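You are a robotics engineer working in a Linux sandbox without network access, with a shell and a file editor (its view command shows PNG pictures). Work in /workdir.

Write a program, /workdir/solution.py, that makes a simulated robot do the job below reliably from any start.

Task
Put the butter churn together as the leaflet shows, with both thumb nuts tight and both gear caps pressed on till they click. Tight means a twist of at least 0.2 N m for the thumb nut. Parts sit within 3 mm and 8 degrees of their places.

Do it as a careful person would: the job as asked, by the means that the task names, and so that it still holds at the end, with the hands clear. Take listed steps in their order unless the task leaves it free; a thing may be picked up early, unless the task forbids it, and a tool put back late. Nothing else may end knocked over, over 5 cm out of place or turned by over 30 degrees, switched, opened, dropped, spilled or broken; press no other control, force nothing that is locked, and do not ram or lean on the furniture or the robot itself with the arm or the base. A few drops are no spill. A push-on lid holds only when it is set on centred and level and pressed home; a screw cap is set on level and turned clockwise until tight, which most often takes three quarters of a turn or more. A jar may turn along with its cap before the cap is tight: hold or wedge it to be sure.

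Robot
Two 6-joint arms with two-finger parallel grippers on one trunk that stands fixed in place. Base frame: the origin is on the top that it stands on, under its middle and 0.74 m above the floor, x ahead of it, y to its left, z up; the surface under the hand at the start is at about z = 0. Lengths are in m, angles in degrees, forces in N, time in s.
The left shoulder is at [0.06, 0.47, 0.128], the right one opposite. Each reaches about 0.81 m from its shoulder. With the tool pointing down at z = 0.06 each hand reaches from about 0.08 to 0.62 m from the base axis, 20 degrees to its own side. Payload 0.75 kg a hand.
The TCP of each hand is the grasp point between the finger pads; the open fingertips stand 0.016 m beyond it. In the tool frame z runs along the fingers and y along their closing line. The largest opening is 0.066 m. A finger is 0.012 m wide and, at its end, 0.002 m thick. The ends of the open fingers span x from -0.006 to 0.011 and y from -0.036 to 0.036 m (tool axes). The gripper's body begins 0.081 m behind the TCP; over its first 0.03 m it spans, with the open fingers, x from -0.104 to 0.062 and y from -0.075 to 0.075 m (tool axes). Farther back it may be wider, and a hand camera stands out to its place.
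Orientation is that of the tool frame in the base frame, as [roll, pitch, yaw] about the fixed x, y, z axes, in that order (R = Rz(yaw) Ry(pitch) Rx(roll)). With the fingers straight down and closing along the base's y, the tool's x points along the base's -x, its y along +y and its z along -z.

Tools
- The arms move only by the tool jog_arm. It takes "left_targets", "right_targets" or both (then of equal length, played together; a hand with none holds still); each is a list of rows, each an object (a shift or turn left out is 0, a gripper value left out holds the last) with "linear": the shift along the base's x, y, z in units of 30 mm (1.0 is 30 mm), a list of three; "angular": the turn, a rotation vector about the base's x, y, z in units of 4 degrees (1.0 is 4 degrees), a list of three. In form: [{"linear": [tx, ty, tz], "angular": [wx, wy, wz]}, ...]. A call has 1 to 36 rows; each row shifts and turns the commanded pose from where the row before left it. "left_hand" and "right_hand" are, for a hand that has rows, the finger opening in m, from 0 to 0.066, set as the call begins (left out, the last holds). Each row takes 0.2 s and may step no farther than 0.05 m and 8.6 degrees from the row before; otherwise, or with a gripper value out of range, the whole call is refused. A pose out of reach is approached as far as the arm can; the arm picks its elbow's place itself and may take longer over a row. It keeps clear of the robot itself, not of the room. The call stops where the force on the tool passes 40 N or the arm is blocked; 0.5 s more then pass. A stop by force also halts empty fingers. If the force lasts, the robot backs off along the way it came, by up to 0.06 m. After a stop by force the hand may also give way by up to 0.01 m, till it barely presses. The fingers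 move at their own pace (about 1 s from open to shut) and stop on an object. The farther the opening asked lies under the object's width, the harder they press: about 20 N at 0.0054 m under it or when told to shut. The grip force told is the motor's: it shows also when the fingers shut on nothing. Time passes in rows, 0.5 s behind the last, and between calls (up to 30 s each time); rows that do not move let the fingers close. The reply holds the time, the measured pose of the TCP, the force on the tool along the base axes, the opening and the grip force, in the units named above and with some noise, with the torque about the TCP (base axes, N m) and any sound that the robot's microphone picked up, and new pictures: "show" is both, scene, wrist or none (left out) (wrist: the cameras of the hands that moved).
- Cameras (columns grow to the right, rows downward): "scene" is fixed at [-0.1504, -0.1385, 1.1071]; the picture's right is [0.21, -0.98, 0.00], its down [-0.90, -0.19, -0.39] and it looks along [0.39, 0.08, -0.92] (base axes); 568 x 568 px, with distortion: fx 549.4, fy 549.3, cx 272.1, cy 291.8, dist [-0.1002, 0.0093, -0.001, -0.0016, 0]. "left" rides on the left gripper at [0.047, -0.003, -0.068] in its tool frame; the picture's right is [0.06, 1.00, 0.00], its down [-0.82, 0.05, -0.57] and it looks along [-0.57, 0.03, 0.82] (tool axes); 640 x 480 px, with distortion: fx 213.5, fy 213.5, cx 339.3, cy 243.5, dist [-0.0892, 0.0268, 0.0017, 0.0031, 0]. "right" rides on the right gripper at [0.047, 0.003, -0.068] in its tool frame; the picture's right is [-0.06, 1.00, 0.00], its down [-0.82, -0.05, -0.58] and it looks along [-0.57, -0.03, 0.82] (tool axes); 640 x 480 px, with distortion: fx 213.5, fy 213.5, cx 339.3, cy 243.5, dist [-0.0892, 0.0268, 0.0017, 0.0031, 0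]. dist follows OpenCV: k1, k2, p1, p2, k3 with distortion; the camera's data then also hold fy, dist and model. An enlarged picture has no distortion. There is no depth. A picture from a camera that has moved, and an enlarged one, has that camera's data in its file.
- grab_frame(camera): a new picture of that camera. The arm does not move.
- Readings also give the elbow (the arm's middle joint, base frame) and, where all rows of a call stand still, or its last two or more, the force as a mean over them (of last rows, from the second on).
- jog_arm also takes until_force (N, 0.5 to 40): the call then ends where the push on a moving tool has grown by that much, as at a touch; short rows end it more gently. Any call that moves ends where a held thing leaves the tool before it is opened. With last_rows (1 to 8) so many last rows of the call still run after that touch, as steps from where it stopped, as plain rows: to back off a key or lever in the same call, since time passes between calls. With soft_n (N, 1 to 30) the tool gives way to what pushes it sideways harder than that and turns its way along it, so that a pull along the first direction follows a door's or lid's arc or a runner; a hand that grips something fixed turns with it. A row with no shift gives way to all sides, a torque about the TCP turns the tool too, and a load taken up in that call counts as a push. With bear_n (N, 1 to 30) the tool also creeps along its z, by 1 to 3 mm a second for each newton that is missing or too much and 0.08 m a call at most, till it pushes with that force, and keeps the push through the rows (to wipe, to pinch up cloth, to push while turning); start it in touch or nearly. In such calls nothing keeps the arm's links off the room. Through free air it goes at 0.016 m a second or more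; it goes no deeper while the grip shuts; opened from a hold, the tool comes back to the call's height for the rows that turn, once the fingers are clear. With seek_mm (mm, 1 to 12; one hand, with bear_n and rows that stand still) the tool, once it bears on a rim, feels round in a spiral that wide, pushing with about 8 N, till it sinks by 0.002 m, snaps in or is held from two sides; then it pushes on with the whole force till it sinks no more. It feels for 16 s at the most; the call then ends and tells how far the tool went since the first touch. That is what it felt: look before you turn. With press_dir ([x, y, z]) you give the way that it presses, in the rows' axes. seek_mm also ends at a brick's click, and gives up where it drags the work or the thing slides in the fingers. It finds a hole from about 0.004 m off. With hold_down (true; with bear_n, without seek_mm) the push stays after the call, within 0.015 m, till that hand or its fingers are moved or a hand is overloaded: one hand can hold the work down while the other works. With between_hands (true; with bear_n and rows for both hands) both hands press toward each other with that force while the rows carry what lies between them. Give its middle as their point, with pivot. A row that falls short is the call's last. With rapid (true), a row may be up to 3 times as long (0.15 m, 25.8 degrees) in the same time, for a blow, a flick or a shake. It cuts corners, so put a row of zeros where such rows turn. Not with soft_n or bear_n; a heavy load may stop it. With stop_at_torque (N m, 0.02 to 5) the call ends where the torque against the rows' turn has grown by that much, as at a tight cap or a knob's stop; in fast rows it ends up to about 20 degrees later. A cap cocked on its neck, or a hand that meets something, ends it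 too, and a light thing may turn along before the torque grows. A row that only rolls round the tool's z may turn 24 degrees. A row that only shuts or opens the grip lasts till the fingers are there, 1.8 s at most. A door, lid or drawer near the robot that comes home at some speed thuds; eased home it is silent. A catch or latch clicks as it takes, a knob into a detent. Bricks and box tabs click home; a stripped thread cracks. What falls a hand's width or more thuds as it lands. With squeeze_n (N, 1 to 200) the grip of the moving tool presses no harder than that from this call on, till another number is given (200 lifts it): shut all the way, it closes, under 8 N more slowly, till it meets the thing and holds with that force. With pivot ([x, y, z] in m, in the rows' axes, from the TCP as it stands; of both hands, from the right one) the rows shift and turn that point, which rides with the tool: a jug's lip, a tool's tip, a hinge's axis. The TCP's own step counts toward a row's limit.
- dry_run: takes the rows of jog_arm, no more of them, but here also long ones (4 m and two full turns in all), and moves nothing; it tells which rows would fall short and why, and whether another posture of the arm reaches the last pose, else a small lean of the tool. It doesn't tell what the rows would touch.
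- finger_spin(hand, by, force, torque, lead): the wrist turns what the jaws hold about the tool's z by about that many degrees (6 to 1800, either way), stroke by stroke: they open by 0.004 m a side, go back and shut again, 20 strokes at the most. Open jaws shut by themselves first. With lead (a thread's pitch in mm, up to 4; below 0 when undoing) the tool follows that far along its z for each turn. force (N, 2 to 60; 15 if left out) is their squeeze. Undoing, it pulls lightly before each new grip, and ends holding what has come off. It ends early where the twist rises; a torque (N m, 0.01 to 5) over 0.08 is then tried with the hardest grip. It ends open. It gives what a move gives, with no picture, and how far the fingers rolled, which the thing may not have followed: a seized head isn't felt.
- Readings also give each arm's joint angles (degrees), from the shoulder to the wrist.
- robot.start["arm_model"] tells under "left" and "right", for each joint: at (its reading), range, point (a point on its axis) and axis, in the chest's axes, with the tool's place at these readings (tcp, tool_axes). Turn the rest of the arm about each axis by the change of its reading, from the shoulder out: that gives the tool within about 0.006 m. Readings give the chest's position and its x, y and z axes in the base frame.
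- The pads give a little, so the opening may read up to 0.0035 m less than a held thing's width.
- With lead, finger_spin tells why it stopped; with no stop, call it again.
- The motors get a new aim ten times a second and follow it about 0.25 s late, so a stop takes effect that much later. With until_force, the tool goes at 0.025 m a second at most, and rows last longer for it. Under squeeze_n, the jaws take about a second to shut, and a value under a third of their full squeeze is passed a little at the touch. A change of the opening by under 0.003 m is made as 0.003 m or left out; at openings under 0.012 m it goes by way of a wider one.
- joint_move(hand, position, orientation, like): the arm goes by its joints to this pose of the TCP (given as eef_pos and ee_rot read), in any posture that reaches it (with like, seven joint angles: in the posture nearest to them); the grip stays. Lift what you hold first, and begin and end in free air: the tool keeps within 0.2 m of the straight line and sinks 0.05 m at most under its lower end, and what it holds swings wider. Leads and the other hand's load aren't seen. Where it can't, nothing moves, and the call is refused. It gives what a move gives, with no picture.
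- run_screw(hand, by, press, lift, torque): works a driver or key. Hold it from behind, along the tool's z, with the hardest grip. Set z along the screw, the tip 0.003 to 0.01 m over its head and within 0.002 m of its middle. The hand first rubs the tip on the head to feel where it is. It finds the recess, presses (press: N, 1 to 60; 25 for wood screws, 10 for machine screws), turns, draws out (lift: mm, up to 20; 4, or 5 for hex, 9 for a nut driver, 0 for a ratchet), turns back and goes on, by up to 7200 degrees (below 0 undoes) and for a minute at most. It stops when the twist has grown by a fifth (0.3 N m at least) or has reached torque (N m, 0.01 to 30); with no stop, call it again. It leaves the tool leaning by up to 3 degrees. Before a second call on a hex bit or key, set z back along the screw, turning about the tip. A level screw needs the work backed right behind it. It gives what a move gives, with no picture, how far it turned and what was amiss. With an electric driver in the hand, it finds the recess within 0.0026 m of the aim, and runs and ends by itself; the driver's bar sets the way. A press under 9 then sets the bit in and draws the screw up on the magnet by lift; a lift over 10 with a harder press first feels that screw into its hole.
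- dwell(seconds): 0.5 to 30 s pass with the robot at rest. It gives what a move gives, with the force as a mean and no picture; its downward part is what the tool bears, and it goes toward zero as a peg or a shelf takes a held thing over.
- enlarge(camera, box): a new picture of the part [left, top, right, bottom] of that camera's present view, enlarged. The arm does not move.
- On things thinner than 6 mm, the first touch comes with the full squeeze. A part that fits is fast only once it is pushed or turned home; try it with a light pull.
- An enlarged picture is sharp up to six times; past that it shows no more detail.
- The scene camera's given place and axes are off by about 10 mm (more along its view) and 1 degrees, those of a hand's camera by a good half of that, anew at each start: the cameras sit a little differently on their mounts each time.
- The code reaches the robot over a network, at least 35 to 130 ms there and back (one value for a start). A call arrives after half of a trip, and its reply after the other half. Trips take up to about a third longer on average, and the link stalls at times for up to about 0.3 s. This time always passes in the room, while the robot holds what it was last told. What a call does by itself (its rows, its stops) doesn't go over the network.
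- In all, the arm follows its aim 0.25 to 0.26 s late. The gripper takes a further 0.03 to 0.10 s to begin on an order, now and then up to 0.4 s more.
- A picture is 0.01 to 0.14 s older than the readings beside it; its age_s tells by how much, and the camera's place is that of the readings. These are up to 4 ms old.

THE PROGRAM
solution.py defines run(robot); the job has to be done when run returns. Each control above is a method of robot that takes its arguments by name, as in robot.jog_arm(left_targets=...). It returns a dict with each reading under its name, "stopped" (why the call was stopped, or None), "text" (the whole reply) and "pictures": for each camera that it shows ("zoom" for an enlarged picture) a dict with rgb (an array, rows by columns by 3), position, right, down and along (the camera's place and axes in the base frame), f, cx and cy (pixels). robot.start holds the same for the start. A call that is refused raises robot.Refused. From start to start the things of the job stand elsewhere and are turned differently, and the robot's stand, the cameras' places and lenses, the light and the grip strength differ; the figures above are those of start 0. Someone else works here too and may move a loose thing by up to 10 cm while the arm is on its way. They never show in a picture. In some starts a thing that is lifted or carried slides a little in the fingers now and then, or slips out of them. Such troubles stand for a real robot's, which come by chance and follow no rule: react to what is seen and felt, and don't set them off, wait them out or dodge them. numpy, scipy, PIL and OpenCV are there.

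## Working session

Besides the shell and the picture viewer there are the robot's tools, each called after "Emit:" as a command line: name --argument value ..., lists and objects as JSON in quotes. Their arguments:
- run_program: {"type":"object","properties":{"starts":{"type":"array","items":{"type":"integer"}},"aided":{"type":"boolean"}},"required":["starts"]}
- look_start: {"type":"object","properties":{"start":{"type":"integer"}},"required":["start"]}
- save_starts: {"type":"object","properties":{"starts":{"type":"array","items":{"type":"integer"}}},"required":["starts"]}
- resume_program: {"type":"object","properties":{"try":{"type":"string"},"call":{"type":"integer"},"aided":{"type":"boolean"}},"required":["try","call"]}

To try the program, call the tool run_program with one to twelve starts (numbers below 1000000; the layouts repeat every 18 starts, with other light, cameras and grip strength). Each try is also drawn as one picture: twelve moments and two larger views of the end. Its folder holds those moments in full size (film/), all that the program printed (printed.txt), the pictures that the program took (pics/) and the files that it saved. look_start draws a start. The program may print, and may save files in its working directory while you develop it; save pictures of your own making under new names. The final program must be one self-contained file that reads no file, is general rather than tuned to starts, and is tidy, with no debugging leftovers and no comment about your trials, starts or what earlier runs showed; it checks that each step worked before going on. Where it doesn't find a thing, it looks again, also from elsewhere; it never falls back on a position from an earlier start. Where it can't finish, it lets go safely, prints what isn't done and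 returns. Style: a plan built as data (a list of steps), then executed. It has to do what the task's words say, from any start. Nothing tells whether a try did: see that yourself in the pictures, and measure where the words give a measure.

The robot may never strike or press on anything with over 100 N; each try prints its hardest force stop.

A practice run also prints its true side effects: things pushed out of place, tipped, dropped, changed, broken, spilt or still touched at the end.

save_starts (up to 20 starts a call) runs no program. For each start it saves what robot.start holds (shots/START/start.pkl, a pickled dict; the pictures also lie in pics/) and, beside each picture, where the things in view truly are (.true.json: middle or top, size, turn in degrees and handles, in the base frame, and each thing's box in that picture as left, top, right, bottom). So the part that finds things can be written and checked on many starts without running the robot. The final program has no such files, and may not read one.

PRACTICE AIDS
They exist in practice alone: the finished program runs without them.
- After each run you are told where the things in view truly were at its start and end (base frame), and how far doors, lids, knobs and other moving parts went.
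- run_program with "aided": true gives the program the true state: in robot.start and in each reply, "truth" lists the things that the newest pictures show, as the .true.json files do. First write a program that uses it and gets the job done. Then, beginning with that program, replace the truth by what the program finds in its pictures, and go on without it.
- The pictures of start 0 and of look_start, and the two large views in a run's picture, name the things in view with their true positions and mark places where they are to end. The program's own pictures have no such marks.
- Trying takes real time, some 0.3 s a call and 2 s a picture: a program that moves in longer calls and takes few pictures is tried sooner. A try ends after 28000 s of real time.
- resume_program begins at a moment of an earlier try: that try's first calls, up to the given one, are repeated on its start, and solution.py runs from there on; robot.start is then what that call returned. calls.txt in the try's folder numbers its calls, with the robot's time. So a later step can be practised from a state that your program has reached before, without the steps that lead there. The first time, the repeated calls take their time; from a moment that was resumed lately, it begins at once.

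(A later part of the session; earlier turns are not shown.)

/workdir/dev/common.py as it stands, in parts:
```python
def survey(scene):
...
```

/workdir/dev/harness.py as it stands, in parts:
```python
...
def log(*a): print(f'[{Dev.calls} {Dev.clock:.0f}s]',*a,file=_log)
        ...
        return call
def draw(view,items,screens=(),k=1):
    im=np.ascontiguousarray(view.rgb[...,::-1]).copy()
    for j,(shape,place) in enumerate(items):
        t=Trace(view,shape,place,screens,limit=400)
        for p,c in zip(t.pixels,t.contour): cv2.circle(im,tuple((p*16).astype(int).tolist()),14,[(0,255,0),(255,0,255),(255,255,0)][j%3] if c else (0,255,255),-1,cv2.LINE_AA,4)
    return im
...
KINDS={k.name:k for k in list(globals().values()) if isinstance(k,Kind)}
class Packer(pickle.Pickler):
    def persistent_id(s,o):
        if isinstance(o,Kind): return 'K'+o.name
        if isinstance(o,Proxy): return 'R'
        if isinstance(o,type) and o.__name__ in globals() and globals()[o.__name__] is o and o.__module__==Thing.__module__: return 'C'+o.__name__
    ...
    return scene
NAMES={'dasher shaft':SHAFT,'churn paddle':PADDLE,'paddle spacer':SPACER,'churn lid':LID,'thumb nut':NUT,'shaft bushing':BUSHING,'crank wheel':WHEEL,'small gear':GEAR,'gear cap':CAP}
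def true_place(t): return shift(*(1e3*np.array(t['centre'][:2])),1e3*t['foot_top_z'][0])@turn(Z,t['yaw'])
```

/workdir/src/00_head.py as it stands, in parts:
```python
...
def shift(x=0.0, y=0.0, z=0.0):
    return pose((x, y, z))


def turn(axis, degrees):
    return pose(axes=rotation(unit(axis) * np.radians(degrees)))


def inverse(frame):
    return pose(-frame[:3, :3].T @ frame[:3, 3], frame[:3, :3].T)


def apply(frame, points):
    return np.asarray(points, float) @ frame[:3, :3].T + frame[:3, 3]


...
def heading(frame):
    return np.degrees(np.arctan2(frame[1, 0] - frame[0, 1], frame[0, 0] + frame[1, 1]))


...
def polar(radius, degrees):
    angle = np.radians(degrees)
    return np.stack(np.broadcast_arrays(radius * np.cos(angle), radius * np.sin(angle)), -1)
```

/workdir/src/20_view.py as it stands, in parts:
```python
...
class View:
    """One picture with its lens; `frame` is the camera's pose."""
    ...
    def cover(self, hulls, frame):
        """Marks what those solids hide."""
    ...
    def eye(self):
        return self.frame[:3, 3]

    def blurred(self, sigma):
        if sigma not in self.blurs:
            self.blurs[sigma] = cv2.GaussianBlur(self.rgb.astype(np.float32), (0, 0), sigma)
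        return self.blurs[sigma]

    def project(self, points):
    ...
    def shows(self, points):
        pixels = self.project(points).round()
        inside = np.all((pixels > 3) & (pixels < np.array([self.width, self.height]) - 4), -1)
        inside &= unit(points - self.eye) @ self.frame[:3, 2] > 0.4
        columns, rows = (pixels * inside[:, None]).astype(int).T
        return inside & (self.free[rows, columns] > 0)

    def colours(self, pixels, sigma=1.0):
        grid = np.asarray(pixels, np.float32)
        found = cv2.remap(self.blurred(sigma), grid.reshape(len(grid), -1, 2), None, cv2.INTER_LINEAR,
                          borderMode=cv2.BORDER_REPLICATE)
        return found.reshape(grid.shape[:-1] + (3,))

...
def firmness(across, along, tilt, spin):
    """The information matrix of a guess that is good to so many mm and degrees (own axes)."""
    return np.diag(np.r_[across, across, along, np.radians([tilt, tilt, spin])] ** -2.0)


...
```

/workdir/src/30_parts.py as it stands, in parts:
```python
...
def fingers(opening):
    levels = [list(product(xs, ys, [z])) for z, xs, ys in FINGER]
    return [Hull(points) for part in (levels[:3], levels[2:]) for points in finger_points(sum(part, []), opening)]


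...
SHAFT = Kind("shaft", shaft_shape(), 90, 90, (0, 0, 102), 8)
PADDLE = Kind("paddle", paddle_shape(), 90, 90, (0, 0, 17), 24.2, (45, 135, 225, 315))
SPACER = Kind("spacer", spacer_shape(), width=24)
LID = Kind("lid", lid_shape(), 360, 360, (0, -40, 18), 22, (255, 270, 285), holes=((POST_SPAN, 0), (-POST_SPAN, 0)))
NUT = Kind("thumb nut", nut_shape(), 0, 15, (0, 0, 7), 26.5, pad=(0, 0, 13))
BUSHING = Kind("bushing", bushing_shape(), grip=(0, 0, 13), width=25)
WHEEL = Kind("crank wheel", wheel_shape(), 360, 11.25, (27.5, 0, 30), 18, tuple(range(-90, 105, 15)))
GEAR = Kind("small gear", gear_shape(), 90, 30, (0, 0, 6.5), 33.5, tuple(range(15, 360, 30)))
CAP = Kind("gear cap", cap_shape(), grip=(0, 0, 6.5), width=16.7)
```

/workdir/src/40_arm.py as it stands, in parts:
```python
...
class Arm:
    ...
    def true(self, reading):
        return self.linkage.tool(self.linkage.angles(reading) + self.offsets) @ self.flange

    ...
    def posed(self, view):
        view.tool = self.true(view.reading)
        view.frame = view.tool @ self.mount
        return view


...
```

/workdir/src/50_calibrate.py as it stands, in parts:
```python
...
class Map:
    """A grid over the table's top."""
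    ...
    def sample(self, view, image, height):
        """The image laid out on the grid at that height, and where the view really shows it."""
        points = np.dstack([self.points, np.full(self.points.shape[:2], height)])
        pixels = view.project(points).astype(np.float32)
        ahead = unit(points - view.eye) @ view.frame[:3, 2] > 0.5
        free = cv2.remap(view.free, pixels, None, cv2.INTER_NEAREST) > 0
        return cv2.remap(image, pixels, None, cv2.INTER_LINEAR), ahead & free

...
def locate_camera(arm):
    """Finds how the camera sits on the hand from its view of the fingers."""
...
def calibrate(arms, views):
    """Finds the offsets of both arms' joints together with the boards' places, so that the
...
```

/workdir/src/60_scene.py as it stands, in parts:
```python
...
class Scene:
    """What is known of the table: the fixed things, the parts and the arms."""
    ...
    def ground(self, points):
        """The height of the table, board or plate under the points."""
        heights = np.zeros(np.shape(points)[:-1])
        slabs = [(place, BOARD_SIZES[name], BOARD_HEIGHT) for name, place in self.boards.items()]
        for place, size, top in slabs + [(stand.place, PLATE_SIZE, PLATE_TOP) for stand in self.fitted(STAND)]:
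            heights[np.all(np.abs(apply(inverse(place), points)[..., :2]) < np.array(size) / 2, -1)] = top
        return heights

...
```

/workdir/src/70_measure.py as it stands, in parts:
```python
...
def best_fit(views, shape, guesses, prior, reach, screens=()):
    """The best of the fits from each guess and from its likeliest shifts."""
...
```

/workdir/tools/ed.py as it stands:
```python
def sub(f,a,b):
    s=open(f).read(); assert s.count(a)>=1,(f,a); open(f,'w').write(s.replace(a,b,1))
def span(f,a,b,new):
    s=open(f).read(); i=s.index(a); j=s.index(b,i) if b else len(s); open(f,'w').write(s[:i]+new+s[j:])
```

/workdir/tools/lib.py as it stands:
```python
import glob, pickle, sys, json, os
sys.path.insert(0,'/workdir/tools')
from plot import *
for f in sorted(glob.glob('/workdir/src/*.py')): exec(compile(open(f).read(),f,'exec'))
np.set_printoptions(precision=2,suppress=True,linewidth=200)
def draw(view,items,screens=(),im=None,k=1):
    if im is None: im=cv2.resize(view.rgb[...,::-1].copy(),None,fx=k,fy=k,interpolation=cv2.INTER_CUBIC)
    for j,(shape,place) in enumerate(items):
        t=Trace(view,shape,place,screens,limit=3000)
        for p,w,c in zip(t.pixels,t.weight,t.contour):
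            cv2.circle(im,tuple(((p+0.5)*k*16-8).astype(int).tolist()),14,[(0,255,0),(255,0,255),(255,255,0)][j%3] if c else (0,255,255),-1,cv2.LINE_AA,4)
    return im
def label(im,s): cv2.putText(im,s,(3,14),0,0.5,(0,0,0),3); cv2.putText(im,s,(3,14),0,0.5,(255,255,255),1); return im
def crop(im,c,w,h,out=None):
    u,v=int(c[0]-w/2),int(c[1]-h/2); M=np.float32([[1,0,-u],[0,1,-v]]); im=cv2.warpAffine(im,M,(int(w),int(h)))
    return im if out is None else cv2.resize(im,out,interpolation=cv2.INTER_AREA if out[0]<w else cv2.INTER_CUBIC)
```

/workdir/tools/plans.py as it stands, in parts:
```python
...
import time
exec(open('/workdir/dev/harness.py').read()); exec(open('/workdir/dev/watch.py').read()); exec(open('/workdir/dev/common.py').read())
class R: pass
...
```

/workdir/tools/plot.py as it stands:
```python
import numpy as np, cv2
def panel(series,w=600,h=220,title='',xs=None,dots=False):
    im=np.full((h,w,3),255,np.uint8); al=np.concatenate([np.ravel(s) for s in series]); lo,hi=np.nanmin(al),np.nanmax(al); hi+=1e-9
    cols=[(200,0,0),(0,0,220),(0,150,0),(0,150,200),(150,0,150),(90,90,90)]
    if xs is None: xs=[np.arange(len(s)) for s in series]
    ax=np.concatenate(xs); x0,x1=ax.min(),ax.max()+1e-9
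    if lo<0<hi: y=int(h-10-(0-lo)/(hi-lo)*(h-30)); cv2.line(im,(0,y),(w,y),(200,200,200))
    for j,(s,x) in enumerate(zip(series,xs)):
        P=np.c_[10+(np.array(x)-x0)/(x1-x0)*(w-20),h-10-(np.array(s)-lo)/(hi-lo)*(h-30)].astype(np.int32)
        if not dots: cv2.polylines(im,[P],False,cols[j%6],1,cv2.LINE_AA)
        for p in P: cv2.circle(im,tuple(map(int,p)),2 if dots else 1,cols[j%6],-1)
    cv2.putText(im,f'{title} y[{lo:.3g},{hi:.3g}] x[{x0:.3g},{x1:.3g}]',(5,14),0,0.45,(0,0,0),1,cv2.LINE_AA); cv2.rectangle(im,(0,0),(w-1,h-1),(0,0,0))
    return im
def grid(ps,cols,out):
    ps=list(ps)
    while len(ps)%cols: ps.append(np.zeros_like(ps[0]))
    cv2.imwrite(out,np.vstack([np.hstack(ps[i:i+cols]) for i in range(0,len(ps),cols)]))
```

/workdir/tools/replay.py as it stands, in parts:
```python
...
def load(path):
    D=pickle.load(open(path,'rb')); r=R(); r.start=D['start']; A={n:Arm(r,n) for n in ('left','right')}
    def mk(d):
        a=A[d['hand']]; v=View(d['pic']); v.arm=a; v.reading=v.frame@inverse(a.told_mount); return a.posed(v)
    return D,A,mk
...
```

```bash
cd /workdir
cat > tools/surv.py <<'EOF'
exec(open('/workdir/tools/lib.py').read())
import time
class Rb: pass
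def load_survey(s):
    path=f'/tmp/surv{s}.pkl'
    D=pickle.load(open(f'/workdir/runs/009_start{s}/survey.pkl','rb')); r=Rb(); r.start=D['start']; scene=Scene(r); views=[]
    for a in scene.arms:
        fp=[d for d in D['out'] if d['hand']==a.name and d['tag']=='finger'][0]['pic']
        def pic(around=None,radius=0,p=None,a=a):
            v=View(p or fp); v.arm,v.reading=a,v.frame@inverse(a.told_mount); a.posed(v); return v
        a.picture=pic; a.opening=66; locate_camera(a)
        for d in D['out']:
            if d['hand']==a.name and d['tag']=='raw': v=pic(p=d['pic']); v.cover(fingers(66),v.tool); views.append(v)
    if os.path.exists(path):
        scene.boards,cal=pickle.load(open(path,'rb'))
        for a,(o,f) in zip(scene.arms,cal): a.offsets,a.flange=o,f
        for v in views: v.arm.posed(v)
    else:
        scene.boards,score=calibrate(scene.arms,views); pickle.dump((scene.boards,[(a.offsets,a.flange) for a in scene.arms]),open(path,'wb'))
    T=json.load(open(f'/workdir/shots/{s}/pics/000_scene.true.json')); T=T if isinstance(T,list) else T['things']
    return scene,views,T
SURVEYS=(0,1,2,3,4,7,10,12,14)
EOF
cat > /tmp/o1.py <<'EOF'
exec(open('/workdir/tools/surv.py').read())
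out=[]
for s in SURVEYS:
    scene,views,T=load_survey(s); m=Map((0,-760),(560,640),2); acc=[];W=[]
    for v in views:
        im,seen=m.sample(v,v.rgb,16); d=np.linalg.norm(m.points-v.eye[:2],axis=2); acc.append(im); W.append(seen/(d+50))
    best=np.argmax(W,0); o=np.take_along_axis(np.array(acc),best[None,...,None],0)[0]*(np.max(W,0)>0)[...,None]
    out.append(label(np.ascontiguousarray(o[::-1,::-1,::-1]).astype(np.uint8),str(s)))
    if s==3: cv2.imwrite('/tmp/m2.png',np.vstack([np.hstack([cv2.resize(v.rgb[...,::-1],(480,360),interpolation=cv2.INTER_AREA) for v in views[i:i+3]]) for i in range(0,12,3)]))
out.append(out[0]*0)
cv2.imwrite('/tmp/m.png',np.vstack([np.hstack(out[i:i+2]) for i in range(0,10,2)]))
EOF
python3 /tmp/o1.py
```

```text
(no output)
```

View /tmp/m.png

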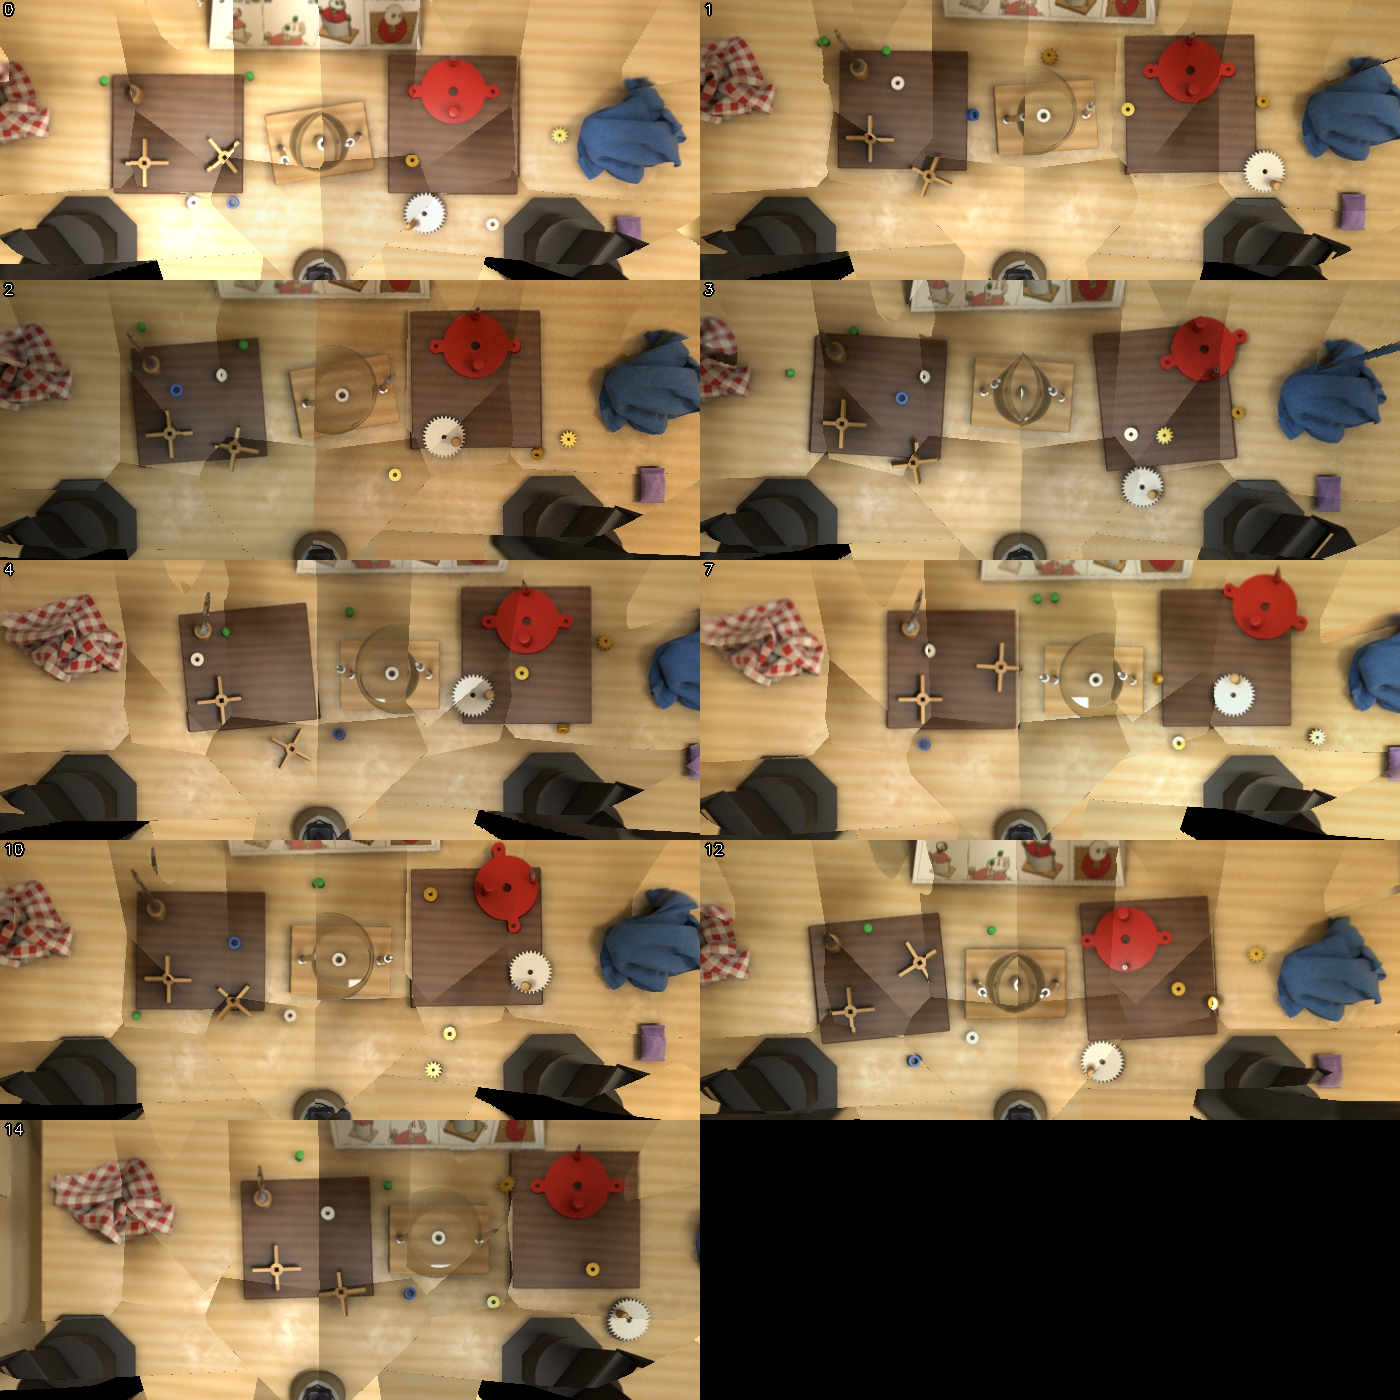

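```bash
cd /workdir && cat tools/plot.py | head -30; cat > /tmp/o2.py <<'EOF'
exec(open('/workdir/tools/surv.py').read()); exec(open('/workdir/dev/harness.py').read().split('class Packer')[0].split("def draw")[0]); 
NAMES={'dasher shaft':SHAFT,'churn paddle':PADDLE,'paddle spacer':SPACER,'churn lid':LID,'thumb nut':NUT,'shaft bushing':BUSHING,'crank wheel':WHEEL,'small gear':GEAR,'gear cap':CAP}
pts={}
m=Map((60,-560),(480,560),6)
ring={SHAFT:[(0,0,60),(0,0,90)],PADDLE:[(*p,22) for p in polar(25,np.arange(4)*90)],SPACER:[(*p,14) for p in polar(9,np.arange(4)*90)],LID:[(*p,7) for p in polar(35,np.arange(4)*90+45)],NUT:[(*p,14) for p in polar(8.5,np.arange(4)*90)],BUSHING:[(*p,16) for p in polar(8.5,np.arange(4)*90)],WHEEL:[(*p,12) for p in polar(22,[120,180,240])],GEAR:[(*p,12) for p in polar(8.5,np.arange(4)*90)],CAP:[(0,0,13)]}
for s in SURVEYS:
    scene,views,T=load_survey(s); P=np.dstack([m.points,0*m.points[...,0]]); g=scene.ground(P)
    refs=[]
    for v in views:
        im,seen=m.sample(v,v.blurred(0.6),0); L=np.log(im+8); ref=np.median(L[seen&(g==0)],0); refs.append(ref); 
        im,seen=m.sample(v,v.blurred(0.6),12)
        if (seen&(g>0)).sum()>100: pts.setdefault('board',[]).append(np.median(np.log(im+8)[seen&(g>0)],0)-ref)
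        x=L[seen&(g==0)]; pts.setdefault('table',[]).extend(x[np.random.randint(len(x),size=3)]-ref)
    print(s,np.exp(np.median(refs[:6],0)).round(),np.exp(np.median(refs[6:],0)).round())
    for t in T:
        k=NAMES.get(t['name'])
        if k is None or t['tilt']>5: continue
        p=shift(*(1e3*np.array(t['centre'][:2])),1e3*t['foot_top_z'][0])@turn(Z,t['yaw'])
        vs=[v for v in views if v.shows(apply(p,[k.middle])).all() and np.linalg.norm(v.eye[:2]-p[:2,3])<300]
        for v in vs: v.screens=[]
        if not vs: print('unseen',t['name']); continue
        f=best_fit(vs,k.shape,[p],firmness(6,1,1,3),10)
        for v,ref in zip(views,refs):
            if v in vs: pts.setdefault(k.name,[]).append(np.median(np.log(v.colours(v.project(apply(f.place,ring[k])),0.6)+8),0)-ref)
im=np.full((600,1200,3),255,np.uint8); cols=[(0,0,0),(0,200,200),(128,128,128),(0,90,160),(255,0,0),(0,0,255),(255,0,255),(0,160,255),(255,200,0),(0,180,0),(120,0,120)]
for i,(n,a) in enumerate(pts.items()):
    a=np.array(a); c=np.c_[a[:,0]-a[:,1],a[:,2]-a[:,1],a.mean(1)]; print(n.ljust(12),len(a),'r-g',np.percentile(c[:,0],[5,50,95]),'b-g',np.percentile(c[:,1],[5,50,95]),'lum',np.percentile(c[:,2],[5,50,95]))
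    for x,y,l in c: cv2.circle(im,(int(250+x*200),int(300-y*200)),2,cols[i],-1); cv2.circle(im,(int(1000+l*200),int(300-y*200)),2,cols[i],-1)
    cv2.putText(im,n,(5,15+15*i),0,0.45,cols[i],1)
cv2.imwrite('/tmp/m.png',im)
EOF
python3 /tmp/o2.py
```

```text
import numpy as np, cv2
def panel(series,w=600,h=220,title='',xs=None,dots=False):
    im=np.full((h,w,3),255,np.uint8); al=np.concatenate([np.ravel(s) for s in series]); lo,hi=np.nanmin(al),np.nanmax(al); hi+=1e-9
    cols=[(200,0,0),(0,0,220),(0,150,0),(0,150,200),(150,0,150),(90,90,90)]
    if xs is None: xs=[np.arange(len(s)) for s in series]
    ax=np.concatenate(xs); x0,x1=ax.min(),ax.max()+1e-9
    if lo<0<hi: y=int(h-10-(0-lo)/(hi-lo)*(h-30)); cv2.line(im,(0,y),(w,y),(200,200,200))
    for j,(s,x) in enumerate(zip(series,xs)):
        P=np.c_[10+(np.array(x)-x0)/(x1-x0)*(w-20),h-10-(np.array(s)-lo)/(hi-lo)*(h-30)].astype(np.int32)
        if not dots: cv2.polylines(im,[P],False,cols[j%6],1,cv2.LINE_AA)
        for p in P: cv2.circle(im,tuple(map(int,p)),2 if dots else 1,cols[j%6],-1)
    cv2.putText(im,f'{title} y[{lo:.3g},{hi:.3g}] x[{x0:.3g},{x1:.3g}]',(5,14),0,0.45,(0,0,0),1,cv2.LINE_AA); cv2.rectangle(im,(0,0),(w-1,h-1),(0,0,0))
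    return im
def grid(ps,cols,out):
    ps=list(ps)
    while len(ps)%cols: ps.append(np.zeros_like(ps[0]))
    cv2.imwrite(out,np.vstack([np.hstack(ps[i:i+cols]) for i in range(0,len(ps),cols)]))
0 [248. 205. 138.] [213. 171. 118.]
1 [184. 151. 100.] [196. 162. 108.]
2 [147. 124.  84.] [165. 128.  80.]
3 [180. 152. 104.] [164. 141.  99.]
4 [187. 152. 102.] [171. 141.  97.]
7 [207. 167. 111.] [186. 159. 108.]
10 [183. 149.  96.] [181. 146.  95.]
12 [187. 157. 104.] [184. 148.  94.]
14 [207. 170. 117.] [153. 127.  86.]
unseen crank wheel
board        108 r-g [0.04 0.13 0.22] b-g [0.04 0.07 0.17] lum [-0.73 -0.58 -0.4 ]
table        324 r-g [-0.11 -0.01  0.08] b-g [-0.08  0.01  0.22] lum [-1.02 -0.01  0.27]
shaft        43 r-g [0.   0.06 0.1 ] b-g [-0.08 -0.01  0.09] lum [-1.06 -0.72 -0.4 ]
paddle       82 r-g [-0.05  0.02  0.09] b-g [-0.09  0.    0.05] lum [-0.31  0.05  0.22]
spacer       33 r-g [-0.58 -0.46 -0.27] b-g [0.6  0.75 0.83] lum [-0.55 -0.26  0.04]
lid          31 r-g [0.94 1.09 1.15] b-g [-0.01  0.05  0.15] lum [-0.99 -0.76 -0.52]
bushing      39 r-g [-0.17 -0.14 -0.1 ] b-g [0.22 0.26 0.31] lum [0.09 0.41 0.6 ]
small gear   18 r-g [-0.2  -0.04  0.15] b-g [-0.63 -0.37  0.09] lum [-0.54  0.14  0.51]
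gear cap     55 r-g [-0.93 -0.85 -0.65] b-g [-0.48 -0.43 -0.31] lum [-0.62 -0.42 -0.19]
thumb nut    48 r-g [-0.21  0.02  0.12] b-g [-0.61 -0.45  0.27] lum [-0.42  0.04  0.51]
crank wheel  18 r-g [-0.18 -0.15 -0.1 ] b-g [0.19 0.27 0.32] lum [0.21 0.45 0.54]
```

View /tmp/m.png

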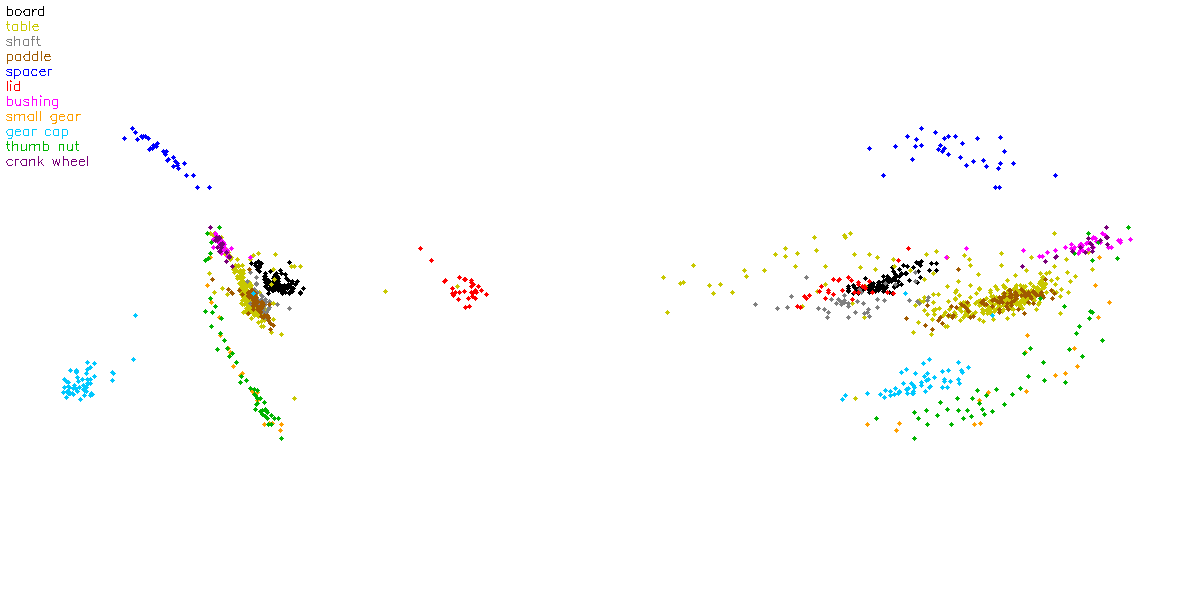

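```bash
cd /workdir && cat > /tmp/h1.py <<'EOF'
exec(open('/workdir/tools/plans.py').read().split("if __name__")[0])
for s in range(18):
    T=json.load(open(f'/workdir/shots/{s}/pics/000_scene.true.json')); T=T if isinstance(T,list) else T['things']
    g=lambda n:[t for t in T if t['name']==n][0]
    b=true_place(g('dasher board')); sh=true_place(g('dasher shaft')); st=true_place(g('churn stand')); lf=true_place(g('churn leaflet'))
    P=np.array([t['centre'][:2] for t in T if t['name'] in NAMES])*1e3
    print(s,(inverse(b)@sh)[:3,3].round(),round(heading(b)),'leaf',lf[:2,3].round(),round(heading(lf)),'range',P.min(0).round(),P.max(0).round(),[(t['name'][-6:],t['tilt']) for t in T if t['name'] in NAMES and t['tilt']>3], 'n',len(P))
EOF
python3 /tmp/h1.py
```

```text
0 [-85.  75.  16.] -90 leaf [558.  12.] -90 range [ 107. -478.] [405. 432.] [(' wheel', 9)] n 12
1 [-85.  75.  16.] -90 leaf [621. -59.] -92 range [ 205. -491.] [477. 396.] [('paddle', 13), ('spacer', 40), (' wheel', 12)] n 12
2 [-84.  75.  16.] -86 leaf [626. -17.] -91 range [ 166. -500.] [472. 355.] [('ar cap', 87), ('mb nut', 26)] n 12
3 [-86.  75.  16.] -93 leaf [605.  16.] -88 range [ 147. -431.] [459. 459.] [('paddle', 14), (' wheel', 9), ('ar cap', 87), ('mb nut', 28)] n 12
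4 [-86.  74.  16.] -85 leaf [ 626. -165.] -90 range [ 170. -574.] [448. 245.] [('mb nut', 55)] n 12
5 [-85.  75.  16.] -84 leaf [572.  16.] -88 range [ 117. -439.] [399. 361.] [] n 12
6 [-85.  75.  16.] -90 leaf [597.   2.] -90 range [ 181. -443.] [484. 437.] [] n 12
7 [-85.  75.  16.] -90 leaf [ 618. -135.] -90 range [ 186. -597.] [483. 220.] [('mb nut', 65)] n 12
8 [-85.  76.  16.] -92 leaf [608. -11.] -91 range [  85. -346.] [451. 330.] [(' wheel', 11)] n 12
9 [-85.  75.  16.] -90 leaf [621. -22.] -87 range [ 153. -497.] [474. 320.] [] n 12
10 [-85.  75.  16.] -91 leaf [632. -35.] -89 range [  92. -423.] [473. 365.] [] n 12
11 [-85.  75.  16.] -90 leaf [627. -62.] -90 range [ 158. -477.] [425. 396.] [] n 12
12 [-84.  75.  16.] -84 leaf [568.   2.] -91 range [ 110. -472.] [378. 372.] [] n 12
13 [-84.  76.  16.] -84 leaf [584.  37.] -90 range [  65. -441.] [416. 379.] [] n 12Traceback (most recent call last):
  File "/tmp/h1.py", line 5, in <module>
    b=true_place(g('dasher board')); sh=true_place(g('dasher shaft')); st=true_place(g('churn stand')); lf=true_place(g('churn leaflet'))
                 ~^^^^^^^^^^^^^^^^
  File "/tmp/h1.py", line 4, in <lambda>
    g=lambda n:[t for t in T if t['name']==n][0]
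               ~~~~~~~~~~~~~~~~~~~~~~~~~~~~~~^^^
IndexError: list index out of range
```

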